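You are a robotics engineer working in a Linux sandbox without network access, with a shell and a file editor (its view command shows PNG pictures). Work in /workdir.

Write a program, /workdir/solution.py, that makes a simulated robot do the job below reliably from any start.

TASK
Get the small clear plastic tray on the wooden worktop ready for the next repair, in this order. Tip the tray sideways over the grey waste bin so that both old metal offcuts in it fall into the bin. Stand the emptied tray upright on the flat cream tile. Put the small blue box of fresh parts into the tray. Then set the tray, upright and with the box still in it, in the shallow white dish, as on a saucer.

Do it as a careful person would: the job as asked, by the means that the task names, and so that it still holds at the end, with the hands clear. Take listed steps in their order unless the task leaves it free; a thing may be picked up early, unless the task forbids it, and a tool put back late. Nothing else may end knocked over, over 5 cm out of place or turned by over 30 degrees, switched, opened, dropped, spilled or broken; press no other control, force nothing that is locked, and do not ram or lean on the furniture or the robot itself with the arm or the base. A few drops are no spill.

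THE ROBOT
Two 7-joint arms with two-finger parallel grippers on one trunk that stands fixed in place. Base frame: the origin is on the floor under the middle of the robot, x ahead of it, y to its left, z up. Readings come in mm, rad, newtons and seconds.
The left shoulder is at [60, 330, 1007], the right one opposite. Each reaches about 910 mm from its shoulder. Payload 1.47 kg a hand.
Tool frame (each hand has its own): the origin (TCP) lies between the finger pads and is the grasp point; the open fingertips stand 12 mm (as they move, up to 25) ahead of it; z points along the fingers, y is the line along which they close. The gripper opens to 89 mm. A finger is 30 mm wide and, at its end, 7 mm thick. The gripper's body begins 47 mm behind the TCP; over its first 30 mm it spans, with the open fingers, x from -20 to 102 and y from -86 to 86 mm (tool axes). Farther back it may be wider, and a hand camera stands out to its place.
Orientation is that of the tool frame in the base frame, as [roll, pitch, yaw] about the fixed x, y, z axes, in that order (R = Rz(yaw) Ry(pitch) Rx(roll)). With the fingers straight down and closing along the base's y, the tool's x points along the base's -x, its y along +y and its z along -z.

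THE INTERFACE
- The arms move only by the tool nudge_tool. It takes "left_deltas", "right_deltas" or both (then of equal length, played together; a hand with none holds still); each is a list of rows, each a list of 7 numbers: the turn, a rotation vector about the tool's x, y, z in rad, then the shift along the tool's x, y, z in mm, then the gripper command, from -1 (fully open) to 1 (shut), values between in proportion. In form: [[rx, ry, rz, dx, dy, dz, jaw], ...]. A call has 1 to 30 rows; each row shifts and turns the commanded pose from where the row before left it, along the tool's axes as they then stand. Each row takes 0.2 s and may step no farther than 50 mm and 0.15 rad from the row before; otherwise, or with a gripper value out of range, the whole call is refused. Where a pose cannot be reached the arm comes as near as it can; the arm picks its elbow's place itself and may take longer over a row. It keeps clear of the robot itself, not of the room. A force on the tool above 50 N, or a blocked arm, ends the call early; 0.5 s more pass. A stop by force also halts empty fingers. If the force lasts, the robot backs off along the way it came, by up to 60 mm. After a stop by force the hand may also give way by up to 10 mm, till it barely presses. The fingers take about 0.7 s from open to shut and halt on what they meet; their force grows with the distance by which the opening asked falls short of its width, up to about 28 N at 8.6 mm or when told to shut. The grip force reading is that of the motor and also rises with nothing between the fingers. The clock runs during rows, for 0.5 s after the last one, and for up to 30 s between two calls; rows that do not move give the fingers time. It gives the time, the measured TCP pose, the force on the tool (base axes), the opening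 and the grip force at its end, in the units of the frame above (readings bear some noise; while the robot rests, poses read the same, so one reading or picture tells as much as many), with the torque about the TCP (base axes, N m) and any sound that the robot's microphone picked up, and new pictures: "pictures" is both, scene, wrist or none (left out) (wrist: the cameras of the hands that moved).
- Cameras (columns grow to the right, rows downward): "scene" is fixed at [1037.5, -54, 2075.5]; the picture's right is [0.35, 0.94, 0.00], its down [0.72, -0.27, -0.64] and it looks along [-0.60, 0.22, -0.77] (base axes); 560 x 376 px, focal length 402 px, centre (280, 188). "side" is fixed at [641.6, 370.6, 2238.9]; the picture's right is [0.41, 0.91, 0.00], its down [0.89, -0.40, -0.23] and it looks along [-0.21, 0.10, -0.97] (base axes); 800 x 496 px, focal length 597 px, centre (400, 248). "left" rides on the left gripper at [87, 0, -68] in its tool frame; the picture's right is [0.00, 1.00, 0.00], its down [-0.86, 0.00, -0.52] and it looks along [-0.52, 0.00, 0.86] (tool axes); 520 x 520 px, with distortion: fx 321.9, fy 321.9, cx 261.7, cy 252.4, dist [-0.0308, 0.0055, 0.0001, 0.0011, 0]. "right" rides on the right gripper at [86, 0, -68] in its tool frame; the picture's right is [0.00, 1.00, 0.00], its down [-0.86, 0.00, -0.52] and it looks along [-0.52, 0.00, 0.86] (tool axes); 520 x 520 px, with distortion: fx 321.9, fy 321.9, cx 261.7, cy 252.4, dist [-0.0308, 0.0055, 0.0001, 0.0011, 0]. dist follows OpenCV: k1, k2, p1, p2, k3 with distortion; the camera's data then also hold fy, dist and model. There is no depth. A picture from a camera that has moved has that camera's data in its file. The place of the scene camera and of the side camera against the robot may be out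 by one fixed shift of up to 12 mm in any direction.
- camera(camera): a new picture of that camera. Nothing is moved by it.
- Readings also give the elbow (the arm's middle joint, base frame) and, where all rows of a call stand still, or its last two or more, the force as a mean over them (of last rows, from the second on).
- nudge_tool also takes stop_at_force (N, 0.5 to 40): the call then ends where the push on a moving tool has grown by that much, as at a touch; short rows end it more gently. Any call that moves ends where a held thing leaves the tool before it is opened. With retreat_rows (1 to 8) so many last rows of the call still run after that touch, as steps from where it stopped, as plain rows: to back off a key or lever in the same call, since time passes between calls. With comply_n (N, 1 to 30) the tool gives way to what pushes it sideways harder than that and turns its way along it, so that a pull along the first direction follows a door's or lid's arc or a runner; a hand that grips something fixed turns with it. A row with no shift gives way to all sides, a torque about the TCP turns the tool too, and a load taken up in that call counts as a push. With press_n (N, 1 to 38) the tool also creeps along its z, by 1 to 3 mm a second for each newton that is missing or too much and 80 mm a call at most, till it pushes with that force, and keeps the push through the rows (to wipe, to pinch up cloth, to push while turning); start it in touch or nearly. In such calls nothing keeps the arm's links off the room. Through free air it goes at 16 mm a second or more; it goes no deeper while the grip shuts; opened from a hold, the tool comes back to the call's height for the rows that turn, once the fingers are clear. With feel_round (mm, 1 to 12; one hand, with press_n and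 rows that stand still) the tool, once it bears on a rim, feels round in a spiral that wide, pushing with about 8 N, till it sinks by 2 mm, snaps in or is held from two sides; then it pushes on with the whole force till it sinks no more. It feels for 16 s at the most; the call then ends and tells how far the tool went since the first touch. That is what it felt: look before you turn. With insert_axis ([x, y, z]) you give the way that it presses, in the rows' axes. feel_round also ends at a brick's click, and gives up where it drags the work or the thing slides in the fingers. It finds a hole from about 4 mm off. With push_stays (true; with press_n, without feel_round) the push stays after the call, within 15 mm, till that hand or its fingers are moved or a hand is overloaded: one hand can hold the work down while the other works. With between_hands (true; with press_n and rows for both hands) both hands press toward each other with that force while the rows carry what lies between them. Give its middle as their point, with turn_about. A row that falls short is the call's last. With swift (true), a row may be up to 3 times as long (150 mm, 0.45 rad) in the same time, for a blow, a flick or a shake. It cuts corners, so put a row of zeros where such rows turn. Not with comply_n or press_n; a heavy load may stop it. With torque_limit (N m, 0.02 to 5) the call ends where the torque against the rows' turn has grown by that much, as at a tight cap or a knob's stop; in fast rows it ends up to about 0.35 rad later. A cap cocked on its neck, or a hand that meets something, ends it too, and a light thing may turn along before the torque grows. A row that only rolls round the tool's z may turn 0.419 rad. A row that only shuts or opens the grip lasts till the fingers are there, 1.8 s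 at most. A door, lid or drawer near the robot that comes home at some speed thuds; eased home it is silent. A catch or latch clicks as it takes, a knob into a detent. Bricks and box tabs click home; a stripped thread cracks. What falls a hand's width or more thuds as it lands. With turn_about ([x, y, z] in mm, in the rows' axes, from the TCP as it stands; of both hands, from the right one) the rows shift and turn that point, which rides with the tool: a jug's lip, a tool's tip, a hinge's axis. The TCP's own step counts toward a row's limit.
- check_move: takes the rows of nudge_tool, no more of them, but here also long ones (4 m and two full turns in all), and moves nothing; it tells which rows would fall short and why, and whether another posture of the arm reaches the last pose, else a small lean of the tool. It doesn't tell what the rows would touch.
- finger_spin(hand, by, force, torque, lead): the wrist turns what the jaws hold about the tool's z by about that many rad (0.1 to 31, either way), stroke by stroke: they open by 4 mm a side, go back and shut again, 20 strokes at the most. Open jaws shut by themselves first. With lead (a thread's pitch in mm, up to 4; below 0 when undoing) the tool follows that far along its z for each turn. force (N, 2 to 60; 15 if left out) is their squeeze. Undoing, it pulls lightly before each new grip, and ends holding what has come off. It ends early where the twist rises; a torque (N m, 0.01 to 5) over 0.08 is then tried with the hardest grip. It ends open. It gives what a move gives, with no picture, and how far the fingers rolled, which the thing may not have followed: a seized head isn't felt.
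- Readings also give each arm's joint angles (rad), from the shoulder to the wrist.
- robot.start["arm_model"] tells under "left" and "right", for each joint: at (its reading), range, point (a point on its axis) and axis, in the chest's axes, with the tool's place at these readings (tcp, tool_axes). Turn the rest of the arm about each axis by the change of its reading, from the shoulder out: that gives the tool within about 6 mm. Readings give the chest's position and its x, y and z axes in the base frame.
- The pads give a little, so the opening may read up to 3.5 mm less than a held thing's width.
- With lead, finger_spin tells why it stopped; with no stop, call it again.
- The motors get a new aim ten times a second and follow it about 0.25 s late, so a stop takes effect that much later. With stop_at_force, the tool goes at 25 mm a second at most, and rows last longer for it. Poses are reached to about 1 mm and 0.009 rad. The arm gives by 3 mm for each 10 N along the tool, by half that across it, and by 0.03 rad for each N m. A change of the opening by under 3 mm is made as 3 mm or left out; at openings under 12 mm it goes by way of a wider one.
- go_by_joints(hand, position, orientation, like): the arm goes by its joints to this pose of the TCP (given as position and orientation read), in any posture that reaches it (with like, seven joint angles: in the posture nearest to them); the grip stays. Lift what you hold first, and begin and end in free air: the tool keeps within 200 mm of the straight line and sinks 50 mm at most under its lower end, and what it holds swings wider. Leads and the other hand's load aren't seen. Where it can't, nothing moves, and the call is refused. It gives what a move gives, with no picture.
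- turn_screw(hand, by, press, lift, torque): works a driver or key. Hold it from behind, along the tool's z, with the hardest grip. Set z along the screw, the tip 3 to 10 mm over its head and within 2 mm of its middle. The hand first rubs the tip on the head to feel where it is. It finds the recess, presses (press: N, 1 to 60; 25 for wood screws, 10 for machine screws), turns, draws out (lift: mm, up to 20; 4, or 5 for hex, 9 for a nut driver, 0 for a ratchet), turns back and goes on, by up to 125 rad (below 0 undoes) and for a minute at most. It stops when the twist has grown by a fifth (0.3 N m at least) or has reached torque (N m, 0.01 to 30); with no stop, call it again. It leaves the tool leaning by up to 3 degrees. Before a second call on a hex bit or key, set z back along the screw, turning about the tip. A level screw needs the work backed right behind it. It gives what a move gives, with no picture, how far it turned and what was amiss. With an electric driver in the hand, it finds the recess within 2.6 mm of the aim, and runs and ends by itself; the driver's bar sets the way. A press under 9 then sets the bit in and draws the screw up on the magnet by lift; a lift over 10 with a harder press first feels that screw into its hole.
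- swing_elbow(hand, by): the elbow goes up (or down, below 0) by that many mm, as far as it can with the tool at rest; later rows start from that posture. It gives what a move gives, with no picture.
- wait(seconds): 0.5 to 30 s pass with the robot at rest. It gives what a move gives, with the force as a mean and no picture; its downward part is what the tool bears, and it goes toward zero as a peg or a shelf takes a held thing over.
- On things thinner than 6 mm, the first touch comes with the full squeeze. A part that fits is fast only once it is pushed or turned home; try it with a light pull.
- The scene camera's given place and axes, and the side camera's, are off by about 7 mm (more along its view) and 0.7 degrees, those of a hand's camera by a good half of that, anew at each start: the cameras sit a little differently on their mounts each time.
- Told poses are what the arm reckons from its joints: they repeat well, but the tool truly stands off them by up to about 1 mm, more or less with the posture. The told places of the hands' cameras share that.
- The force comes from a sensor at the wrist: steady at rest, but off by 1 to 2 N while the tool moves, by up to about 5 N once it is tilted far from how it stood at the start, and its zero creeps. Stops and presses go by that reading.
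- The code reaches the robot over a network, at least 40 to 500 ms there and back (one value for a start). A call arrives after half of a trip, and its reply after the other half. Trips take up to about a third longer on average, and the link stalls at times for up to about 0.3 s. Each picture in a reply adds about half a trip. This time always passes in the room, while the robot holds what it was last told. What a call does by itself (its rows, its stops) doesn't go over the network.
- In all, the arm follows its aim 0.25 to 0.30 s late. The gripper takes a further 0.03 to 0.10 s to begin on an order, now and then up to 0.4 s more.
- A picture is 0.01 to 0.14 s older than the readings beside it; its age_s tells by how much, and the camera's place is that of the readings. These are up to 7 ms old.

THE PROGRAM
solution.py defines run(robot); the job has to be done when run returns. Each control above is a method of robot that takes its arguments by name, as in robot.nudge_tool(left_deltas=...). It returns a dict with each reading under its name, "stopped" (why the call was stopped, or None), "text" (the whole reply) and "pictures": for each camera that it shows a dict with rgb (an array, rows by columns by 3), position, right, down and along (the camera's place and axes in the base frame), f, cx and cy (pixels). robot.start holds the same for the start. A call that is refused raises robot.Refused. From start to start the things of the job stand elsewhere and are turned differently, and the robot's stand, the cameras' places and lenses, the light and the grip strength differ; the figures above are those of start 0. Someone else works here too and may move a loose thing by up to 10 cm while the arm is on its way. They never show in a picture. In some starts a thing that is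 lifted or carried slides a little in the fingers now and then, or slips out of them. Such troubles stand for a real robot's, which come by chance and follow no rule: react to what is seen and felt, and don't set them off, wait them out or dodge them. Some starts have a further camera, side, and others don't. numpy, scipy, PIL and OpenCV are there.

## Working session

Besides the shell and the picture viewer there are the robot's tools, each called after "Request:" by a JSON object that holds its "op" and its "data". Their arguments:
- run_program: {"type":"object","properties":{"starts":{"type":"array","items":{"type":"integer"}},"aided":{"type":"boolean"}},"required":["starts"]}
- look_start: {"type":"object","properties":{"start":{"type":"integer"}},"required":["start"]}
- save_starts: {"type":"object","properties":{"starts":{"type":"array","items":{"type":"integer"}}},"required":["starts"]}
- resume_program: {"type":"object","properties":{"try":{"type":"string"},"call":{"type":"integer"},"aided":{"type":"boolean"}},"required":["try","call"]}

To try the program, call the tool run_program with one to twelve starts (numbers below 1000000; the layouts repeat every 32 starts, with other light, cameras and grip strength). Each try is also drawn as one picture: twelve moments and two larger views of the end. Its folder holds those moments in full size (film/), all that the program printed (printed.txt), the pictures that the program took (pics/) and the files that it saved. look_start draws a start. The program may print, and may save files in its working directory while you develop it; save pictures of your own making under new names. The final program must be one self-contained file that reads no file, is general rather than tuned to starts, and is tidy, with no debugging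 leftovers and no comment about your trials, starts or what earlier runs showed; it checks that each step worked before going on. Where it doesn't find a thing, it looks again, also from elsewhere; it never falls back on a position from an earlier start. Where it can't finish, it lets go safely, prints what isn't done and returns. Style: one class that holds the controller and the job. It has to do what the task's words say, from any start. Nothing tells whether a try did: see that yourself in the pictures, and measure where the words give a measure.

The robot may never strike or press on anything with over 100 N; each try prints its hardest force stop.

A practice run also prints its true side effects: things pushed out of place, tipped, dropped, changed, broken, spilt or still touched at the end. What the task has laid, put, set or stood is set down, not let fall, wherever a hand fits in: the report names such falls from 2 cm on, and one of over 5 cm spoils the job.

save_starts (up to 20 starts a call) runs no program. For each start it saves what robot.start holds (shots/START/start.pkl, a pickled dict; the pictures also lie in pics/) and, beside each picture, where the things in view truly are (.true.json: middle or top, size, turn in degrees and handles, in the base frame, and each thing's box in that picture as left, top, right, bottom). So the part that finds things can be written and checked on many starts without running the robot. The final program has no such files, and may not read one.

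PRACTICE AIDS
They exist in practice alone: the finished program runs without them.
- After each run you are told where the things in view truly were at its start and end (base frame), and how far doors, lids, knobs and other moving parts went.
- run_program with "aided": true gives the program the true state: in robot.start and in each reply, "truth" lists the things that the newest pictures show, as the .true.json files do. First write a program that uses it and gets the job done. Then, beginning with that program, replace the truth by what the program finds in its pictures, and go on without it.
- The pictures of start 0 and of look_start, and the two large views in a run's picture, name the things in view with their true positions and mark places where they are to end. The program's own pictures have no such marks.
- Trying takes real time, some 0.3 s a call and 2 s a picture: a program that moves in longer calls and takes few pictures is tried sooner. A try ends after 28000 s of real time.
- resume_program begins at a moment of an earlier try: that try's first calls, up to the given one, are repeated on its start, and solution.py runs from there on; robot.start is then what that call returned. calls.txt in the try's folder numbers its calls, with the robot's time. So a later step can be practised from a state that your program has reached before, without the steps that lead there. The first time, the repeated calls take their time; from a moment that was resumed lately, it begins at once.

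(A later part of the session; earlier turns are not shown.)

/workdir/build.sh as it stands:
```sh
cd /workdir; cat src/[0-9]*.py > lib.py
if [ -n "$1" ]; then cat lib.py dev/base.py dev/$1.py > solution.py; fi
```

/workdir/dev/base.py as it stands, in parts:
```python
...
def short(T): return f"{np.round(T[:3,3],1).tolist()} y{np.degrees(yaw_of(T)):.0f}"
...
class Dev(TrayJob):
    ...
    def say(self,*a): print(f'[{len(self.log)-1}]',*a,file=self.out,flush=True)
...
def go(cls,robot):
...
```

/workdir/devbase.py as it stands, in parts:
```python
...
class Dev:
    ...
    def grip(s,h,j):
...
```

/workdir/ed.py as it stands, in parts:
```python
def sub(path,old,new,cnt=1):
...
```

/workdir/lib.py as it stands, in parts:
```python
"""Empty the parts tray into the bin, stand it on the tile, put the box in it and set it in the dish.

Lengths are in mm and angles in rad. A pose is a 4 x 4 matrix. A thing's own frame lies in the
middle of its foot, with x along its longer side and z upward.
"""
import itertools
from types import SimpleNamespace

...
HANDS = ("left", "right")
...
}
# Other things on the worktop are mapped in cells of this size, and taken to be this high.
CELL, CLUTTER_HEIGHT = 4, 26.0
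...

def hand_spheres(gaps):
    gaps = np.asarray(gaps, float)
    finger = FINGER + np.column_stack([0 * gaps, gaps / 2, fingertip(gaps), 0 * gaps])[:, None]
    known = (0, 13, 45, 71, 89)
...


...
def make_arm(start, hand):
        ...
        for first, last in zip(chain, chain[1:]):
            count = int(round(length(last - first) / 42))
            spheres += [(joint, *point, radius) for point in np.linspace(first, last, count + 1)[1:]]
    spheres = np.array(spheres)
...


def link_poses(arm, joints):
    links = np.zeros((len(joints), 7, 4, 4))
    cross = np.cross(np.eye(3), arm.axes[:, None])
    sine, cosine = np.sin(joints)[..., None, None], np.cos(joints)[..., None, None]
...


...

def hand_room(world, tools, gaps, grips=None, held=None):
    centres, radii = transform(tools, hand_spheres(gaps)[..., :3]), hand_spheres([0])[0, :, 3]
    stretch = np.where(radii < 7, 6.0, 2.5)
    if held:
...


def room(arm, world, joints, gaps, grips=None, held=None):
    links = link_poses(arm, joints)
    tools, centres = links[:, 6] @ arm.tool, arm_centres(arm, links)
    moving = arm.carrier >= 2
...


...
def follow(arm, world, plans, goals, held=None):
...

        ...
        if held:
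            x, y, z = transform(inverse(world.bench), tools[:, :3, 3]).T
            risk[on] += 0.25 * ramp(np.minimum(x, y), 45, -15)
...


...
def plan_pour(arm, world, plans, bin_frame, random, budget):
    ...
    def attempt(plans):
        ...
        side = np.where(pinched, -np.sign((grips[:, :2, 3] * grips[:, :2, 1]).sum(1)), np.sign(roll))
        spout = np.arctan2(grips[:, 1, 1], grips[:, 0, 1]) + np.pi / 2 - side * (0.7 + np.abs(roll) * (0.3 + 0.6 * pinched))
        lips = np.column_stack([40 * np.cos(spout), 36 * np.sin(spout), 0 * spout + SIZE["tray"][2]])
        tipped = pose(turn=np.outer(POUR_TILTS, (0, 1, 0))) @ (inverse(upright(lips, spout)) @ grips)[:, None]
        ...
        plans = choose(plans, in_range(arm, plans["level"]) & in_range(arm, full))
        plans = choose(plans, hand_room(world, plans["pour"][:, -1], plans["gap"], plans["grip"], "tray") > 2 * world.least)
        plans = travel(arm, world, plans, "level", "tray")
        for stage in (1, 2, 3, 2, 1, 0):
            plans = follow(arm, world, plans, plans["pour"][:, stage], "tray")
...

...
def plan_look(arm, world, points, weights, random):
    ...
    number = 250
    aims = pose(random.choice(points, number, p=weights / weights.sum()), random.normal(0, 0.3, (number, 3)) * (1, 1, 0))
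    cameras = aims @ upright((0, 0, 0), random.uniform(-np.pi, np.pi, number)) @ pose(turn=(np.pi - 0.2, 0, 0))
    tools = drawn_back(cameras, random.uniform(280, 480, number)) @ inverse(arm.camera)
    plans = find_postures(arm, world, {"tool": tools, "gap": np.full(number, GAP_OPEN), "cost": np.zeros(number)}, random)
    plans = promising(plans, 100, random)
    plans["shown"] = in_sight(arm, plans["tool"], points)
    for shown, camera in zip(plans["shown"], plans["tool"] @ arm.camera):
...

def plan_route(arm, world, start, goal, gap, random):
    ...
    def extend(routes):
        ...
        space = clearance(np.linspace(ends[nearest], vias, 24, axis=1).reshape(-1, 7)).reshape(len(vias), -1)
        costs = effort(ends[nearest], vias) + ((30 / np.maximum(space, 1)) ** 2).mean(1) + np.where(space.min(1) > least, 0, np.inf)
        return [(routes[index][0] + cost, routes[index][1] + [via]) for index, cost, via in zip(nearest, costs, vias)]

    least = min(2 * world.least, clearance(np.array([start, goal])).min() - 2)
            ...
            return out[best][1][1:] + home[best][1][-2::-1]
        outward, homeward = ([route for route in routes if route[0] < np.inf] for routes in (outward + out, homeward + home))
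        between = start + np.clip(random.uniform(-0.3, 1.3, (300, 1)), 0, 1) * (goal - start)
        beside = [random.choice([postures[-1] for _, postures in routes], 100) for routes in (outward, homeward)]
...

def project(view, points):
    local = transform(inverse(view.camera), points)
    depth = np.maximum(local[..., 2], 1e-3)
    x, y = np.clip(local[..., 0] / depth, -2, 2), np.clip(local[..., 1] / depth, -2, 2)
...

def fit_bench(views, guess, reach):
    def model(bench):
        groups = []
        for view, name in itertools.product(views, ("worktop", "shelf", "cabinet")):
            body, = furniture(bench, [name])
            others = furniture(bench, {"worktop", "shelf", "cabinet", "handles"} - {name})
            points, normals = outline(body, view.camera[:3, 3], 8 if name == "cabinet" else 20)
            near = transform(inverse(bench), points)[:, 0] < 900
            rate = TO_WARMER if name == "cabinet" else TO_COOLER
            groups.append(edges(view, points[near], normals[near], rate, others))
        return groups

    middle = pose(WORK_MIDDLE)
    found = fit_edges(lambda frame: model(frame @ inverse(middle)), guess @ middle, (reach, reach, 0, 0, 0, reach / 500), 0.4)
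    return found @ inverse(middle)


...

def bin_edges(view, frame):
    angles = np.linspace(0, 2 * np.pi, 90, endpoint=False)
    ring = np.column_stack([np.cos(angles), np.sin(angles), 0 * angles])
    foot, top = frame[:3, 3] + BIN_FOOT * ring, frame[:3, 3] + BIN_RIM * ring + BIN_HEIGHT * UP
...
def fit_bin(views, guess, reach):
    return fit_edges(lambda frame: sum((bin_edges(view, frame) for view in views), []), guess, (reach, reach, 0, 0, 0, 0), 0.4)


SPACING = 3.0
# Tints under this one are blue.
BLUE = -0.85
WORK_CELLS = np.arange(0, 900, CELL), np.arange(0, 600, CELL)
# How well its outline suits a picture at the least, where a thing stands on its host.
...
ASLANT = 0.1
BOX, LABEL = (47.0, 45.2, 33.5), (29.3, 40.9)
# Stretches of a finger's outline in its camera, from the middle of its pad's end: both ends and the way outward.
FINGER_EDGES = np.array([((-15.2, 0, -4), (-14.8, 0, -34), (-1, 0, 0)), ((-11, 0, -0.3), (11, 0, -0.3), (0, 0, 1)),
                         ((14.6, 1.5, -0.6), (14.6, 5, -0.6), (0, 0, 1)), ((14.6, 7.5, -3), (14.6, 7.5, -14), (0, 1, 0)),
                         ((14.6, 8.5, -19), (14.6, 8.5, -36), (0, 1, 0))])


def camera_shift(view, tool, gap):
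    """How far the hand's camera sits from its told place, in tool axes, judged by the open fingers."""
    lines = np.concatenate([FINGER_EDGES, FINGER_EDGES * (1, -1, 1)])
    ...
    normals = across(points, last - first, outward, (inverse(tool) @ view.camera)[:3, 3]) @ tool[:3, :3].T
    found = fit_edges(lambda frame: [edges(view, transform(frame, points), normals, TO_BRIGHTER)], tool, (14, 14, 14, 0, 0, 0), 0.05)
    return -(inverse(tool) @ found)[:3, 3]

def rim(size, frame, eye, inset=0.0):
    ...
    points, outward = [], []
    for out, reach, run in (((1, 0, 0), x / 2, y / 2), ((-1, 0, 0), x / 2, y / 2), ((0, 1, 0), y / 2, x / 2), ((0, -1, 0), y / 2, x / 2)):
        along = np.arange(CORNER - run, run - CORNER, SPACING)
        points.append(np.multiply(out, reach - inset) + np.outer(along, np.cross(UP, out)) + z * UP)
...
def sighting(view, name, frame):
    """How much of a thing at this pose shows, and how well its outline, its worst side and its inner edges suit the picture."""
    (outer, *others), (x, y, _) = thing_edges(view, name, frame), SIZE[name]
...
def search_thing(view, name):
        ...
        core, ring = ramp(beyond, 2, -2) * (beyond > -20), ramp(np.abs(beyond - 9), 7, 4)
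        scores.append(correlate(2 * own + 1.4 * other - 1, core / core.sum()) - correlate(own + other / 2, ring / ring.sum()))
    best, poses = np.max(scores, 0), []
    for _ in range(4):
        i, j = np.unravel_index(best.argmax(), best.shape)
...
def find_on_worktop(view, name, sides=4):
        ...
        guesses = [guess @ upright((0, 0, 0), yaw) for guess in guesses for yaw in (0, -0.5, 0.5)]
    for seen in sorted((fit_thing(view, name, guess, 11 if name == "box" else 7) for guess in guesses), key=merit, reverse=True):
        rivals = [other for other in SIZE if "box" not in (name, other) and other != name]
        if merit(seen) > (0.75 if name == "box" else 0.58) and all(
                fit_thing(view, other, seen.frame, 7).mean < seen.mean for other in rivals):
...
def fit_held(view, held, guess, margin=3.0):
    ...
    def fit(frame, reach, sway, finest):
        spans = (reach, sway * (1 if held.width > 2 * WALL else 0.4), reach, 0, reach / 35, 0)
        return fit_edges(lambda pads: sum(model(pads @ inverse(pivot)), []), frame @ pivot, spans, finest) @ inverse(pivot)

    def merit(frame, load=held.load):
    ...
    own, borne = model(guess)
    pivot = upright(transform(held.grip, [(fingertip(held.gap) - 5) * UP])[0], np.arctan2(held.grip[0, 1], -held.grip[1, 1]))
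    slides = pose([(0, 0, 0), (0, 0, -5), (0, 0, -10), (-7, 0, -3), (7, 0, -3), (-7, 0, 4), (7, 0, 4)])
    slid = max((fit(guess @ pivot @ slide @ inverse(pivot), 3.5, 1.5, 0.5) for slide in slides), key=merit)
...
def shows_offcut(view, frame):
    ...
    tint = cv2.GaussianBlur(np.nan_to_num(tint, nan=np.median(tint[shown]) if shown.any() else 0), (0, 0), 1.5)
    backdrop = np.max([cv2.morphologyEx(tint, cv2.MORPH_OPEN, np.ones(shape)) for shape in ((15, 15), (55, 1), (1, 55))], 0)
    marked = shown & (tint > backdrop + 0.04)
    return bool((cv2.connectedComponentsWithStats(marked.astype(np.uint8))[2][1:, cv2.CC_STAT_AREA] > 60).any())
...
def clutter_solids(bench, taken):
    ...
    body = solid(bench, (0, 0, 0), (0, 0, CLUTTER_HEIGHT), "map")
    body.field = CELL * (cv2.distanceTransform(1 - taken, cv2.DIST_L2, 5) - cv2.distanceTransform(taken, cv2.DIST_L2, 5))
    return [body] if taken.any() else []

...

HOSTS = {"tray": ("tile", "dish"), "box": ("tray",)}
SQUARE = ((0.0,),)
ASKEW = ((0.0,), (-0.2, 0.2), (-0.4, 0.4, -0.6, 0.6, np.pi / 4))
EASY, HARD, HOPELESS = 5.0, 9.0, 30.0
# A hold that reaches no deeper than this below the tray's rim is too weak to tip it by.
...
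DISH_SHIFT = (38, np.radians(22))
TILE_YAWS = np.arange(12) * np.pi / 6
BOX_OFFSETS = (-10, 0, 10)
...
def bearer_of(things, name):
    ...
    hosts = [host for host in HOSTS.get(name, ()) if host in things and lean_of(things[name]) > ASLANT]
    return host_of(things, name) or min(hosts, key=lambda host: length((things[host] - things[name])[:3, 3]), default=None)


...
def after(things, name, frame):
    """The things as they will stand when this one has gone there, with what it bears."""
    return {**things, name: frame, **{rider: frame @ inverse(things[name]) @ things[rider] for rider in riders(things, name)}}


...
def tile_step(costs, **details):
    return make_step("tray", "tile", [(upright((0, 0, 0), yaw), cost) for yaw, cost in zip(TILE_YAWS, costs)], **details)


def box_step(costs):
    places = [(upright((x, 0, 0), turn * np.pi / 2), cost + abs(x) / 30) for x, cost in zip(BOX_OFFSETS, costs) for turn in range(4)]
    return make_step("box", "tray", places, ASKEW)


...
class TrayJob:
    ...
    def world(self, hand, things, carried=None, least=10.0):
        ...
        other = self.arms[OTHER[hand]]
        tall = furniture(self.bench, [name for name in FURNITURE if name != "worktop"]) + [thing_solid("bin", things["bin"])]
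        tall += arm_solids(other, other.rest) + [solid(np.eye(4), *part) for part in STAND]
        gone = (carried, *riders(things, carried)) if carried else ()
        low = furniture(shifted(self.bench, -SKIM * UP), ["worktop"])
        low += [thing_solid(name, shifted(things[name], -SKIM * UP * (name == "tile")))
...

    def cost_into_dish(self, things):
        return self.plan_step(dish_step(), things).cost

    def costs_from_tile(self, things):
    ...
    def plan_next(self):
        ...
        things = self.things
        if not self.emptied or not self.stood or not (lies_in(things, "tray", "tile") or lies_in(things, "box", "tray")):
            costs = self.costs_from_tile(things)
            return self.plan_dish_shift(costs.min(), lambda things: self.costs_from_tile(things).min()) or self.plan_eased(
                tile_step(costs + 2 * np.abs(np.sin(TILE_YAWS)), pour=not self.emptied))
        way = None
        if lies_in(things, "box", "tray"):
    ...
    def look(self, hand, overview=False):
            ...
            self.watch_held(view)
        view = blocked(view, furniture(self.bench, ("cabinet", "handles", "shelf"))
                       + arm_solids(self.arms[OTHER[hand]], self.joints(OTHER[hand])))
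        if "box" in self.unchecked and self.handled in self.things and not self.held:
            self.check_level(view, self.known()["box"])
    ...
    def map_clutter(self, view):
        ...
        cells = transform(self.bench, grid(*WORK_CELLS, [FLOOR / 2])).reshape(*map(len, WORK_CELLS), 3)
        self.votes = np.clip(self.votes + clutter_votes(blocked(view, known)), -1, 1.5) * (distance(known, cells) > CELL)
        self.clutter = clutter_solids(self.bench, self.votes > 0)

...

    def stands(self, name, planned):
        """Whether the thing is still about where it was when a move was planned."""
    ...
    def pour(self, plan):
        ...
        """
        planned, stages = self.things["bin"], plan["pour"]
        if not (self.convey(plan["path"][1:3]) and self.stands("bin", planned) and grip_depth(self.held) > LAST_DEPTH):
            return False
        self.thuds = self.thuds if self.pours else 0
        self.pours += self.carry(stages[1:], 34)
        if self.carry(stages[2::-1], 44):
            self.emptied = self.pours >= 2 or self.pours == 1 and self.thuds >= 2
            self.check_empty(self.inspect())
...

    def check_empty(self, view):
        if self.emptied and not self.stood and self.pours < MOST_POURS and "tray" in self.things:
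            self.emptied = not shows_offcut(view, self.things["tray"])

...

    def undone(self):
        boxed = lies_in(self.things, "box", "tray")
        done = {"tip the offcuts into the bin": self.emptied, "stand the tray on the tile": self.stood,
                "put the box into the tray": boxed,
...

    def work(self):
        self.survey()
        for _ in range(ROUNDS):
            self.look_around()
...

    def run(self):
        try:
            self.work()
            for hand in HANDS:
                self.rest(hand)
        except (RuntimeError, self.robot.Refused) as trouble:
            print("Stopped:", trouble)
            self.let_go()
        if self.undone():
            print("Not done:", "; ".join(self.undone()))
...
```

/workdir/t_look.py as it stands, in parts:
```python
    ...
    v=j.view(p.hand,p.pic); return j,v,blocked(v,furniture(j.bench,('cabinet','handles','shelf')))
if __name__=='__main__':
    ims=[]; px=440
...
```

```bash
cd /workdir; export OMP_NUM_THREADS=1 OPENBLAS_NUM_THREADS=1; cat > t_bintrack.py <<'E'
from t_look import *
from multiprocessing import Pool
def rim_rates(v,F): return edge_rates(bin_edges(v,F)[:1],width=2)[0]
def over(run):
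    P=[p for p in pics(run) if p.held and p.held.name=='tray' and p.phase=='pour' and not p.emptied]
    return [p for p in P if length((p.tool@inverse(p.held.grip)-p.things['bin'])[:2,3])<90 and p.tool[2,3]>1165][-1:]
def prep(p):
    v=view_of(p); F=p.tool@inverse(p.held.grip)
    return blocked(v,[thing_solid('tray',F)]+furniture(p.bench,('cabinet','handles','shelf')))
def refind(v,B):
    tries=[fit_bin([v],shifted(B,o),25) for o in grid(*[np.linspace(-90,90,5)]*2,[0])]
    return max(tries,key=lambda F:(rim_rates(v,F)-0.45).sum())
def one(run):
    out=[]; rnd=np.random.default_rng(int(run[9:]))
    for p in over(run):
        v=prep(p); B=p.things['bin']; T=true_things(p.start['truth']).get('bin')
        if T is None: continue
        T=T.frame; s=fit_bin([v],B,25); r=rim_rates(v,s); a=rnd.uniform(0,7); W=shifted(B,rnd.uniform(40,100)*np.array([np.cos(a),np.sin(a),0]))
        w=fit_bin([v],W,25); rw=rim_rates(v,w); n=refind(v,W); n0=refind(v,B)
        out.append((run[:3]+'_'+run[9:],len(r),r.mean(),length((s-T)[:2,3]),rw.mean() if len(rw) else 0,length((w-T)[:2,3]),length((n-T)[:2,3]),length((n0-T)[:2,3])))
    return out
if __name__=='__main__':
    R=sum(Pool(2).map(one,runs(*sys.argv[1:])),[]); A=np.array([r[1:] for r in R]); print(len(R))
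    for k,n in enumerate(['n','true mean','err','wrong mean','wrong err','refound err','refound unmoved err']): print(n,np.percentile(A[:,k],[0,5,50,95,100]))
    print('wrong means where still wrong',np.sort(A[A[:,4]>25,3])[-12:]); print([(r[0],round(r[6]),round(r[7])) for r in R if r[6]>15 or r[7]>15])
E
time python t_bintrack.py 015 016 017 018 019 02
```

```text
94
n [20.   26.3  47.5  64.35 68.  ]
true mean [0.52 0.71 0.84 0.94 0.97]
err [ 0.21  0.89  2.18  5.32 10.13]
wrong mean [0.08 0.13 0.33 0.68 0.89]
wrong err [  2.16  12.05  73.61 101.12 111.1 ]
refound err [0.09 0.65 2.15 5.26 8.16]
refound unmoved err [ 0.21  0.62  2.09  5.29 14.95]
wrong means where still wrong [0.42 0.43 0.44 0.44 0.44 0.46 0.46 0.46 0.48 0.49 0.51 0.55]
[]
real	0m30.761s
user	0m56.854s
sys	0m1.875s
```

```bash
cd /workdir; export OMP_NUM_THREADS=1 OPENBLAS_NUM_THREADS=1; python - <<'E'
from ed import sub
# ---- bin check
sub('src/30_see.py','''    return fit_edges(lambda frame: sum((bin_edges(view, frame) for view in views), []), guess, (reach, reach, 0, 0, 0, 0), 0.4)
''','''    spans = (reach, reach, 0, 0, 0, 0)
    return fit_edges(lambda frame: sum((bin_edges(view, frame) for view in views), []), guess, spans, 0.4)


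def find_bin_below(view, former):
    """The bin's pose by its rim, seen from close above, even if it has been moved a hand's width."""
    tries = [fit_bin([view], shifted(former, offset), 25) for offset in grid(*[np.linspace(-90, 90, 5)] * 2, [0])]
    return max(tries, key=lambda frame: (edge_rates(bin_edges(view, frame)[:1], width=2.0) - 0.45).sum())
''')
sub('src/55_look.py','''    def stands(self, name, planned):''','''    def check_bin(self):
        """Looks down past the held tray. Tells whether the bin still stands there, or else notes where it does."""
        solids = furniture(self.bench, ON_WORKTOP) + [thing_solid("tray", self.things["tray"])]
        found = find_bin_below(blocked(self.view(self.held.hand), solids), self.things["bin"])
        if near(found, self.things["bin"], 30, np.pi):
            return True
        self.things["bin"] = found
        return False

    def stands(self, name, planned):''')
sub('src/55_look.py','''        view = blocked(view, furniture(self.bench, ("cabinet", "handles", "shelf"))
                       + arm_solids(self.arms[OTHER[hand]], self.joints(OTHER[hand])))
''','''        other_arm = arm_solids(self.arms[OTHER[hand]], self.joints(OTHER[hand]))
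        view = blocked(view, furniture(self.bench, OVER_WORKTOP) + other_arm)
''')
sub('src/55_look.py','ON_WORKTOP) + [thing','OVER_WORKTOP) + [thing')
sub('src/10_head.py','''# Other things on the worktop are mapped''','''OVER_WORKTOP = ("cabinet", "handles", "shelf")
# Other things on the worktop are mapped''')
sub('src/60_run.py','''        planned, stages = self.things["bin"], plan["pour"]
        if not (self.convey(plan["path"][1:3]) and self.stands("bin", planned) and grip_depth(self.held) > LAST_DEPTH):
            return False
        self.thuds = self.thuds if self.pours else 0
        self.pours += self.carry(stages[1:], 34)
        if self.carry(stages[2::-1], 44):
''','''        if not (self.convey(plan["path"][1:3]) and grip_depth(self.held) > LAST_DEPTH and self.check_bin()):
            return False
        if not self.pours:
            self.thuds = 0
        self.pours += self.carry(plan["pour"][1:], 34)
        if self.carry(plan["pour"][2::-1], 44):
''')
sub('src/60_run.py','''    def run(self):
        try:
            self.work()
            for hand in HANDS:
                self.rest(hand)
        except (RuntimeError, self.robot.Refused) as trouble:
            print("Stopped:", trouble)
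            self.let_go()
        if self.undone():''','''    def withdraw(self):
        """Puts back what is still held and takes both hands clear."""
        if self.held:
            hand = self.held.hand
            self.let_go()
            self.back_off(hand)
        for hand in HANDS:
            self.rest(hand)

    def run(self):
        for part in (self.work, self.withdraw):
            try:
                part()
            except (RuntimeError, self.robot.Refused) as trouble:
                print("Stopped:", trouble)
        if self.undone():''')
sub('src/60_run.py','''    def work(self):
''','''    def work(self):
        """Round after round: sees how things stand, and makes the move that is due."""
''')
sub('src/60_run.py','''    def undone(self):
''','''    def undone(self):
        """The parts of the job that have not been seen to be done."""
''')
sub('src/60_run.py','''    def check_empty(self, view):
''','''    def check_empty(self, view):
        """Takes the tray for not yet emptied if the picture shows an offcut in it."""
''')
# ---- long lines and names
sub('src/20_arm.py','''            count = int(round(length(last - first) / 42))
            spheres += [(joint, *point, radius) for point in np.linspace(first, last, count + 1)[1:]]''','''            number = int(round(length(last - first) / 42))
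            spheres += [(joint, *point, radius) for point in np.linspace(first, last, number + 1)[1:]]''')
sub('src/20_arm.py','x, y, z = transform(inverse(world.bench), tools','x, y, _ = transform(inverse(world.bench), tools')
sub('src/20_arm.py','''        spout = np.arctan2(grips[:, 1, 1], grips[:, 0, 1]) + np.pi / 2 - side * (0.7 + np.abs(roll) * (0.3 + 0.6 * pinched))
''','''        aside = side * (0.7 + np.abs(roll) * (0.3 + 0.6 * pinched))
        spout = np.arctan2(grips[:, 1, 1], grips[:, 0, 1]) + np.pi / 2 - aside
''')
sub('src/20_arm.py','''        plans = choose(plans, hand_room(world, plans["pour"][:, -1], plans["gap"], plans["grip"], "tray") > 2 * world.least)
        plans = travel(arm, world, plans, "level", "tray")
''','''        space = hand_room(world, plans["pour"][:, -1], plans["gap"], plans["grip"], "tray")
        plans = travel(arm, world, choose(plans, space > 2 * world.least), "level", "tray")
''')
sub('src/20_arm.py','''    aims = pose(random.choice(points, number, p=weights / weights.sum()), random.normal(0, 0.3, (number, 3)) * (1, 1, 0))
''','''    targets = random.choice(points, number, p=weights / weights.sum())
    aims = pose(targets, random.normal(0, 0.3, (number, 3)) * (1, 1, 0))
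''')
sub('src/20_arm.py','''    plans = find_postures(arm, world, {"tool": tools, "gap": np.full(number, GAP_OPEN), "cost": np.zeros(number)}, random)
    plans = promising(plans, 100, random)
''','''    plans = {"tool": tools, "gap": np.full(number, GAP_OPEN), "cost": np.zeros(number)}
    plans = promising(find_postures(arm, world, plans, random), 100, random)
''')
sub('src/20_arm.py','''        costs = effort(ends[nearest], vias) + ((30 / np.maximum(space, 1)) ** 2).mean(1) + np.where(space.min(1) > least, 0, np.inf)
''','''        costs = effort(ends[nearest], vias) + ((30 / np.maximum(space, 1)) ** 2).mean(1)
        costs[space.min(1) <= least] = np.inf
''')
sub('src/20_arm.py','''        outward, homeward = ([route for route in routes if route[0] < np.inf] for routes in (outward + out, homeward + home))
''','''        outward += [route for route in out if route[0] < np.inf]
        homeward += [route for route in home if route[0] < np.inf]
''')
sub('src/20_arm.py','''def hand_spheres(gaps):
''','''def hand_spheres(gaps):
    """Spheres (x, y, z, radius) over the whole hand in the tool frame, for each of the finger gaps."""
''')
sub('src/20_arm.py','''def link_poses(arm, joints):
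''','''def link_poses(arm, joints):
    """For each posture, the motions that take the seven links there from where they are with all joints at zero."""
''')
sub('src/20_arm.py','''def hand_room(world, tools, gaps, grips=None, held=None):
''','''def hand_room(world, tools, gaps, grips=None, held=None):
    """The room around the hand, and around what it holds, at each of the tool poses."""
''')
sub('src/20_arm.py','''def room(arm, world, joints, gaps, grips=None, held=None):
''','''def room(arm, world, joints, gaps, grips=None, held=None):
    """The room around the whole arm in each of the postures, from the world and from itself."""
''')
sub('src/30_see.py','''def project(view, points):
''','''def project(view, points):
    """The pixels at which the view shows these points."""
''')
sub('src/30_see.py','''def fit_bench(views, guess, reach):
''','''def fit_bench(views, guess, reach):
    """The bench's pose near the guess, by the outlines of its worktop, shelf and cabinet."""
''')
sub('src/30_see.py','''{"worktop", "shelf", "cabinet", "handles"} - {name})''','''{"worktop", *OVER_WORKTOP} - {name})''')
sub('src/30_see.py','''            near = transform(inverse(bench), points)[:, 0] < 900
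            rate = TO_WARMER if name == "cabinet" else TO_COOLER
            groups.append(edges(view, points[near], normals[near], rate, others))''','''            nearby = transform(inverse(bench), points)[:, 0] < 900
            rate = TO_WARMER if name == "cabinet" else TO_COOLER
            groups.append(edges(view, points[nearby], normals[nearby], rate, others))''')
sub('src/30_see.py','''    middle = pose(WORK_MIDDLE)
    found = fit_edges(lambda frame: model(frame @ inverse(middle)), guess @ middle, (reach, reach, 0, 0, 0, reach / 500), 0.4)
    return found @ inverse(middle)
''','''    middle, spans = pose(WORK_MIDDLE), (reach, reach, 0, 0, 0, reach / 500)
    return fit_edges(lambda frame: model(frame @ inverse(middle)), guess @ middle, spans, 0.4) @ inverse(middle)
''')
sub('src/30_see.py','''def bin_edges(view, frame):
''','''def bin_edges(view, frame):
    """The edges of the bin: its rim, its foot and its two sides."""
''')
sub('src/32_find.py','''

SPACING = 3.0
''','''
# ---------------------------------------------------------------------------- finding things

# How far apart the points lie at which an edge is tested.
SPACING = 3.0
''')
sub('src/32_find.py','''BOX, LABEL = (47.0''','''# The box as its outline shows, and the label on its lid.
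BOX, LABEL = (47.0''')
sub('src/32_find.py','''FINGER_EDGES = np.array([((-15.2, 0, -4), (-14.8, 0, -34), (-1, 0, 0)), ((-11, 0, -0.3), (11, 0, -0.3), (0, 0, 1)),
                         ((14.6, 1.5, -0.6), (14.6, 5, -0.6), (0, 0, 1)), ((14.6, 7.5, -3), (14.6, 7.5, -14), (0, 1, 0)),
                         ((14.6, 8.5, -19), (14.6, 8.5, -36), (0, 1, 0))])''','''FINGER_EDGES = np.array([
    ((-15.2, 0, -4), (-14.8, 0, -34), (-1, 0, 0)),
    ((-11, 0, -0.3), (11, 0, -0.3), (0, 0, 1)),
    ((14.6, 1.5, -0.6), (14.6, 5, -0.6), (0, 0, 1)),
    ((14.6, 7.5, -3), (14.6, 7.5, -14), (0, 1, 0)),
    ((14.6, 8.5, -19), (14.6, 8.5, -36), (0, 1, 0)),
])''')
sub('src/32_find.py','''    found = fit_edges(lambda frame: [edges(view, transform(frame, points), normals, TO_BRIGHTER)], tool, (14, 14, 14, 0, 0, 0), 0.05)
''','''    spans = (14, 14, 14, 0, 0, 0)
    found = fit_edges(lambda frame: [edges(view, transform(frame, points), normals, TO_BRIGHTER)], tool, spans, 0.05)
''')
sub('src/32_find.py','''    for out, reach, run in (((1, 0, 0), x / 2, y / 2), ((-1, 0, 0), x / 2, y / 2), ((0, 1, 0), y / 2, x / 2), ((0, -1, 0), y / 2, x / 2)):
''','''    for out in ((1, 0, 0), (-1, 0, 0), (0, 1, 0), (0, -1, 0)):
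        reach, run = (x / 2, y / 2) if out[0] else (y / 2, x / 2)
''')
sub('src/32_find.py','''    """How much of a thing at this pose shows, and how well its outline, its worst side and its inner edges suit the picture."""''','''    """How much of a thing at this pose shows, and how well its outline, worst side and inner edges suit the picture."""''')
sub('src/32_find.py','''        scores.append(correlate(2 * own + 1.4 * other - 1, core / core.sum()) - correlate(own + other / 2, ring / ring.sum()))
''','''        scores.append(correlate(2 * own + 1.4 * other - 1, core / core.sum())
                      - correlate(own + other / 2, ring / ring.sum()))
''')
sub('src/32_find.py','''    for seen in sorted((fit_thing(view, name, guess, 11 if name == "box" else 7) for guess in guesses), key=merit, reverse=True):
        rivals = [other for other in SIZE if "box" not in (name, other) and other != name]
''','''    sightings = [fit_thing(view, name, guess, 11 if name == "box" else 7) for guess in guesses]
    rivals = [other for other in SIZE if "box" not in (name, other) and other != name]
    for seen in sorted(sightings, key=merit, reverse=True):
''')
sub('src/32_find.py','''        return fit_edges(lambda pads: sum(model(pads @ inverse(pivot)), []), frame @ pivot, spans, finest) @ inverse(pivot)
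''','''        found = fit_edges(lambda pads: sum(model(pads @ inverse(pivot)), []), frame @ pivot, spans, finest)
        return found @ inverse(pivot)
''')
sub('src/32_find.py','''    pivot = upright(transform(held.grip, [(fingertip(held.gap) - 5) * UP])[0], np.arctan2(held.grip[0, 1], -held.grip[1, 1]))
''','''    contact = transform(held.grip, [(fingertip(held.gap) - 5) * UP])[0]
    pivot = upright(contact, np.arctan2(held.grip[0, 1], -held.grip[1, 1]))
''')
sub('src/32_find.py','''    backdrop = np.max([cv2.morphologyEx(tint, cv2.MORPH_OPEN, np.ones(shape)) for shape in ((15, 15), (55, 1), (1, 55))], 0)
''','''    shapes = ((15, 15), (55, 1), (1, 55))
    backdrop = np.max([cv2.morphologyEx(tint, cv2.MORPH_OPEN, np.ones(shape)) for shape in shapes], 0)
''')
sub('src/32_find.py','''    body.field = CELL * (cv2.distanceTransform(1 - taken, cv2.DIST_L2, 5) - cv2.distanceTransform(taken, cv2.DIST_L2, 5))
''','''    outside, inside = (cv2.distanceTransform(mask, cv2.DIST_L2, 5) for mask in (1 - taken, taken))
    body.field = CELL * (outside - inside)
''')
sub('src/40_steps.py','''    return host_of(things, name) or min(hosts, key=lambda host: length((things[host] - things[name])[:3, 3]), default=None)
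''','''    nearest = min(hosts, key=lambda host: length((things[host] - things[name])[:3, 3]), default=None)
    return host_of(things, name) or nearest
''')
sub('src/40_steps.py','''    return {**things, name: frame, **{rider: frame @ inverse(things[name]) @ things[rider] for rider in riders(things, name)}}
''','''    borne = {rider: frame @ inverse(things[name]) @ things[rider] for rider in riders(things, name)}
    return {**things, name: frame, **borne}
''')
sub('src/40_steps.py','''    return make_step("tray", "tile", [(upright((0, 0, 0), yaw), cost) for yaw, cost in zip(TILE_YAWS, costs)], **details)
''','''    places = [(upright((0, 0, 0), yaw), cost) for yaw, cost in zip(TILE_YAWS, costs)]
    return make_step("tray", "tile", places, **details)
''')
sub('src/40_steps.py','''    places = [(upright((x, 0, 0), turn * np.pi / 2), cost + abs(x) / 30) for x, cost in zip(BOX_OFFSETS, costs) for turn in range(4)]
''','''    places = [(upright((x, 0, 0), turn * np.pi / 2), cost + abs(x) / 30)
              for x, cost in zip(BOX_OFFSETS, costs) for turn in range(4)]
''')
sub('src/40_steps.py','''HOSTS = {"tray": ("tile", "dish"), "box": ("tray",)}
SQUARE''','''# What each thing may stand on or in.
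HOSTS = {"tray": ("tile", "dish"), "box": ("tray",)}
# Angles between the fingers and a thing's sides, in the order in which they are tried.
SQUARE''')
sub('src/40_steps.py','''EASY, HARD, HOPELESS =''','''# Costs of a move: one that needs no easing, one worth a detour, and one that can't be made.
EASY, HARD, HOPELESS =''')
sub('src/40_steps.py','''TILE_YAWS = np''','''# The ways in which the tray may be turned on the tile, and the box's places along the tray.
TILE_YAWS = np''')
sub('src/50_job.py','''        tall = furniture(self.bench, [name for name in FURNITURE if name != "worktop"]) + [thing_solid("bin", things["bin"])]
        tall += arm_solids(other, other.rest) + [solid(np.eye(4), *part) for part in STAND]
''','''        tall = furniture(self.bench, [name for name in FURNITURE if name != "worktop"])
        tall += [thing_solid("bin", things["bin"]), *arm_solids(other, other.rest)]
        tall += [solid(np.eye(4), *part) for part in STAND]
''')
sub('src/50_job.py','''        if not self.emptied or not self.stood or not (lies_in(things, "tray", "tile") or lies_in(things, "box", "tray")):
            costs = self.costs_from_tile(things)
            return self.plan_dish_shift(costs.min(), lambda things: self.costs_from_tile(things).min()) or self.plan_eased(
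                tile_step(costs + 2 * np.abs(np.sin(TILE_YAWS)), pour=not self.emptied))
''','''        if not (self.stood and (lies_in(things, "tray", "tile") or lies_in(things, "box", "tray"))):
            costs = self.costs_from_tile(things)
            way = self.plan_dish_shift(costs.min(), lambda things: self.costs_from_tile(things).min())
            return way or self.plan_eased(tile_step(costs + 2 * np.abs(np.sin(TILE_YAWS)), pour=not self.emptied))
''')
sub('src/50_job.py','''    def cost_into_dish(self, things):
''','''    def cost_into_dish(self, things):
        """What it will cost to bring the tray into the dish when things stand so."""
''')
sub('src/55_look.py','''        self.votes = np.clip(self.votes + clutter_votes(blocked(view, known)), -1, 1.5) * (distance(known, cells) > CELL)
''','''        votes = self.votes + clutter_votes(blocked(view, known))
        self.votes = np.clip(votes, -1, 1.5) * (distance(known, cells) > CELL)
''')
sub('src/10_head.py','''"""Empty the parts tray into the bin, stand it on the tile, put the box in it and set it in the dish.

''','''"""Empty the parts tray into the bin, stand it on the tile, put the box in it and set it in the dish.

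The bench, the bin and the four small things are found by fitting their edges to the pictures. Each
round looks at how they stand, plans the move that is due for whichever hand does it best, makes it
and looks again, so that a thing that has been moved, has slid or has fallen is simply taken anew.

''')
E
sh build.sh; awk 'length>120{print FILENAME":"FNR": "length}' src/*.py; python -c "import lib"; sed -n '/^# -* finding things/,+3p' lib.py | head; grep -n -B4 'finding things' lib.py
```

```text
# ---------------------------------------------------------------------------- finding things

# How far apart the points lie at which an edge is tested.
SPACING = 3.0
927-    """The bin's pose by its rim, seen from close above, even if it has been moved a hand's width."""
928-    tries = [fit_bin([view], shifted(former, offset), 25) for offset in grid(*[np.linspace(-90, 90, 5)] * 2, [0])]
929-    return max(tries, key=lambda frame: (edge_rates(bin_edges(view, frame)[:1], width=2.0) - 0.45).sum())
930-
931:# ---------------------------------------------------------------------------- finding things
```

```bash
cd /workdir; export OMP_NUM_THREADS=1 OPENBLAS_NUM_THREADS=1; for f in src/20_arm.py src/30_see.py src/32_find.py src/40_steps.py src/50_job.py; do sed -i '1i\\' $f; done; sh build.sh; python - <<'E'
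import re
s=open('lib.py').read()
print([len(m[1])-1 for m in re.finditer(r'(\n+)# -{5,}',s)], len(re.findall(r'\n{4,}',s)), len(re.findall(r' +\n',s)))
E
cat > dev/sab2.py <<'E'

class Sab(Real):
    """Believes the bin 60 mm off once the tray is gripped, and gives up with the box in the air."""
    once=True
    def do_step(self,step):
        if step.pour and self.once:
            self.once=False; b=self.things['bin']; self.things['bin']=shifted(b,self.bench[:3,:3]@(40,-45,0)); self.say('BIN BELIEF',short(b),short(self.things['bin']))
        super().do_step(step)
    def check_bin(self):
        r=super().check_bin(); self.say('check_bin',r,short(self.things['bin'])); return r
    def set_down(self,step,plan):
        if step.name=='box' and step.host:
            self.convey(plan['path'][-4:-2]); raise RuntimeError('test')
        super().set_down(step,plan)
def run(robot): go(Sab,robot)
E
cat lib.py dev/base.py dev/real.py dev/sab2.py > solution.py
```

```text
[2, 3, 2, 2, 2, 2, 2] 1 0
```

Request:
{"op": "run_program", "data": {"starts": [69,73], "aided": true}}

```text
start 69: the program ran to its end; ended at 127 s after 71 calls; force stops 0; side effects: none; picture: runs/028_start69/film.png
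truly, at the start (base frame, mm): screw tray middle [751.0, -249.0, 904.0], turned -31.0 degrees; waste bin middle [540.0, 96.0, 1030.0], turned 45.0 degrees; ceramic soldering tile middle [642.0, -184.0, 901.0], turned 178.0 degrees; motors box middle [664.0, -47.0, 912.0], turned -83.0 degrees; screw tray top [751.0, -249.0, 899.0], turned -31.0 degrees; parts dish middle [863.0, -193.0, 903.0], turned -25.0 degrees; masking tape middle [724.0, 266.0, 907.0], turned 45.0 degrees
truly, at the end (base frame, mm): screw tray middle [642.0, -186.0, 916.0], turned -92.0 degrees; waste bin middle [540.0, 96.0, 1030.0], turned 45.0 degrees; ceramic soldering tile middle [642.0, -184.0, 901.0], turned 178.0 degrees; motors box middle [663.0, -47.0, 912.0], turned -82.0 degrees; screw tray top [642.0, -186.0, 911.0], turned -92.0 degrees; parts dish middle [863.0, -193.0, 903.0], turned -25.0 degrees; masking tape middle [724.0, 266.0, 907.0], turned 45.0 degrees
truly, parts that move: kitchen scale tare button slides from 0 (shut) to 2 (open) mm: -0 at the start, -0 to -0 on the way, -0 at the end; cameras drawer slides from 0 (shut) to 130 (open) mm: 0 at the start, 0 to 0 on the way, 0 at the end; motors drawer slides from 0 (shut) to 130 (open) mm: 0 at the start, 0 to 0 on the way, 0 at the end; grey cupboard drawer slides from 0 (shut) to 475 (open) mm: 0 at the start, 0 to 0 on the way, 0 at the end; shields drawer slides from 0 (shut) to 130 (open) mm: 0 at the start, 0 to 0 on the way, 0 at the end; boards drawer slides from 0 (shut) to 130 (open) mm: 0 at the start, 0 to 0 on the way, 0 at the end; picks drawer slides from 0 (shut) to 130 (open) mm: 0 at the start, 0 to 0 on the way, 0 at the end; tested drawer slides from 0 (shut) to 130 (open) mm: 0 at the start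, 0 to 0 on the way, 0 at the end
Stopped: test
Not done: put the box into the tray; set the tray in the dish

start 73: the program ran to its end; ended at 139 s after 72 calls; force stops 0; side effects: none; picture: runs/028_start73/film.png
truly, at the start (base frame, mm): screw tray middle [630.0, -156.0, 904.0], turned -33.0 degrees; waste bin middle [602.0, 95.0, 1030.0], turned -48.0 degrees; metal offcut middle [638.0, -144.0, 900.0], turned -33.0 degrees; ceramic soldering tile middle [774.0, -218.0, 901.0], turned -86.0 degrees; motors box middle [735.0, -61.0, 912.0], turned 68.0 degrees; screw tray top [630.0, -156.0, 899.0], turned -33.0 degrees; parts dish middle [886.0, -95.0, 903.0], turned -178.0 degrees
truly, at the end (base frame, mm): screw tray middle [775.0, -217.0, 916.0], turned -57.0 degrees; waste bin middle [602.0, 95.0, 1030.0], turned -48.0 degrees; ceramic soldering tile middle [774.0, -218.0, 901.0], turned -86.0 degrees; motors box middle [735.0, -61.0, 912.0], turned 68.0 degrees; screw tray top [775.0, -217.0, 911.0], turned -57.0 degrees; parts dish middle [886.0, -95.0, 903.0], turned -178.0 degrees
truly, parts that move: cameras drawer slides from 0 (shut) to 130 (open) mm: 0 at the start, 0 to 0 on the way, 0 at the end; motors drawer slides from 0 (shut) to 130 (open) mm: 0 at the start, 0 to 0 on the way, 0 at the end; kitchen scale tare button slides from 0 (shut) to 2 (open) mm: -0 at the start, -0 to -0 on the way, -0 at the end; shields drawer slides from 0 (shut) to 130 (open) mm: 0 at the start, 0 to 0 on the way, 0 at the end; grey cupboard drawer slides from 0 (shut) to 475 (open) mm: 0 at the start, 0 to 0 on the way, 0 at the end; boards drawer slides from 0 (shut) to 130 (open) mm: 0 at the start, 0 to 0 on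 the way, 0 at the end; picks drawer slides from 0 (shut) to 130 (open) mm: 0 at the start, 0 to 0 on the way, 0 at the end; tested drawer slides from 0 (shut) to 130 (open) mm: 0 at the start, 0 to 0 on the way, 0 at the end
Stopped: test
Not done: put the box into the tray; set the tray in the dish
```

```bash
cd /workdir; grep -hE 'BIN|check_bin|thud' runs/028_*/dev.txt | cut -c1-110; python - <<'E'
import glob,re
for f in sorted(glob.glob('src/*.py')):
    s=open(f).read(); t=re.sub(r'\n{4,}','\n\n\n',s); t=re.sub(r'\A\n{3,}','\n\n',t); t=t.rstrip('\n')+'\n'
    if t!=s: print('fixed',f); open(f,'w').write(t)
E
sh build.sh; python -c "
import re; s=open('lib.py').read(); print(len(re.findall(r'\n{4,}',s)))"; cp lib.py solution.py; rm -rf src_c9b; cp -r src src_c9b; md5sum solution.py
```

```text
[17] BIN BELIEF [539.1, 96.8, 895.0] y-45 [535.8, 36.7, 895.0] y-45
[24] check_bin False [538.8, 96.5, 895.0] y-45
[29] check_bin True [538.8, 96.5, 895.0] y-45
[30]   nudge r n22 t54.1 p[555.1, 40.3, 1298.5] gap 59.9 gf 28.1 F[0.5, 1.4, 1.5]  heard: thud, thud
[19] BIN BELIEF [600.4, 95.5, 895.0] y-45 [596.8, 35.4, 895.0] y-45
[26] check_bin False [604.2, 94.8, 895.0] y-45
[31] check_bin True [604.2, 94.8, 895.0] y-45
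[32]   nudge r n22 t63.7 p[555.7, 115.5, 1285.3] gap 59.9 gf 20.7 F[-0.1, 0.0, -0.2]  heard: thud, thud
fixed src/10_head.py
0
166d207ae60589cd64c0e38d9b7f9291  solution.py
```

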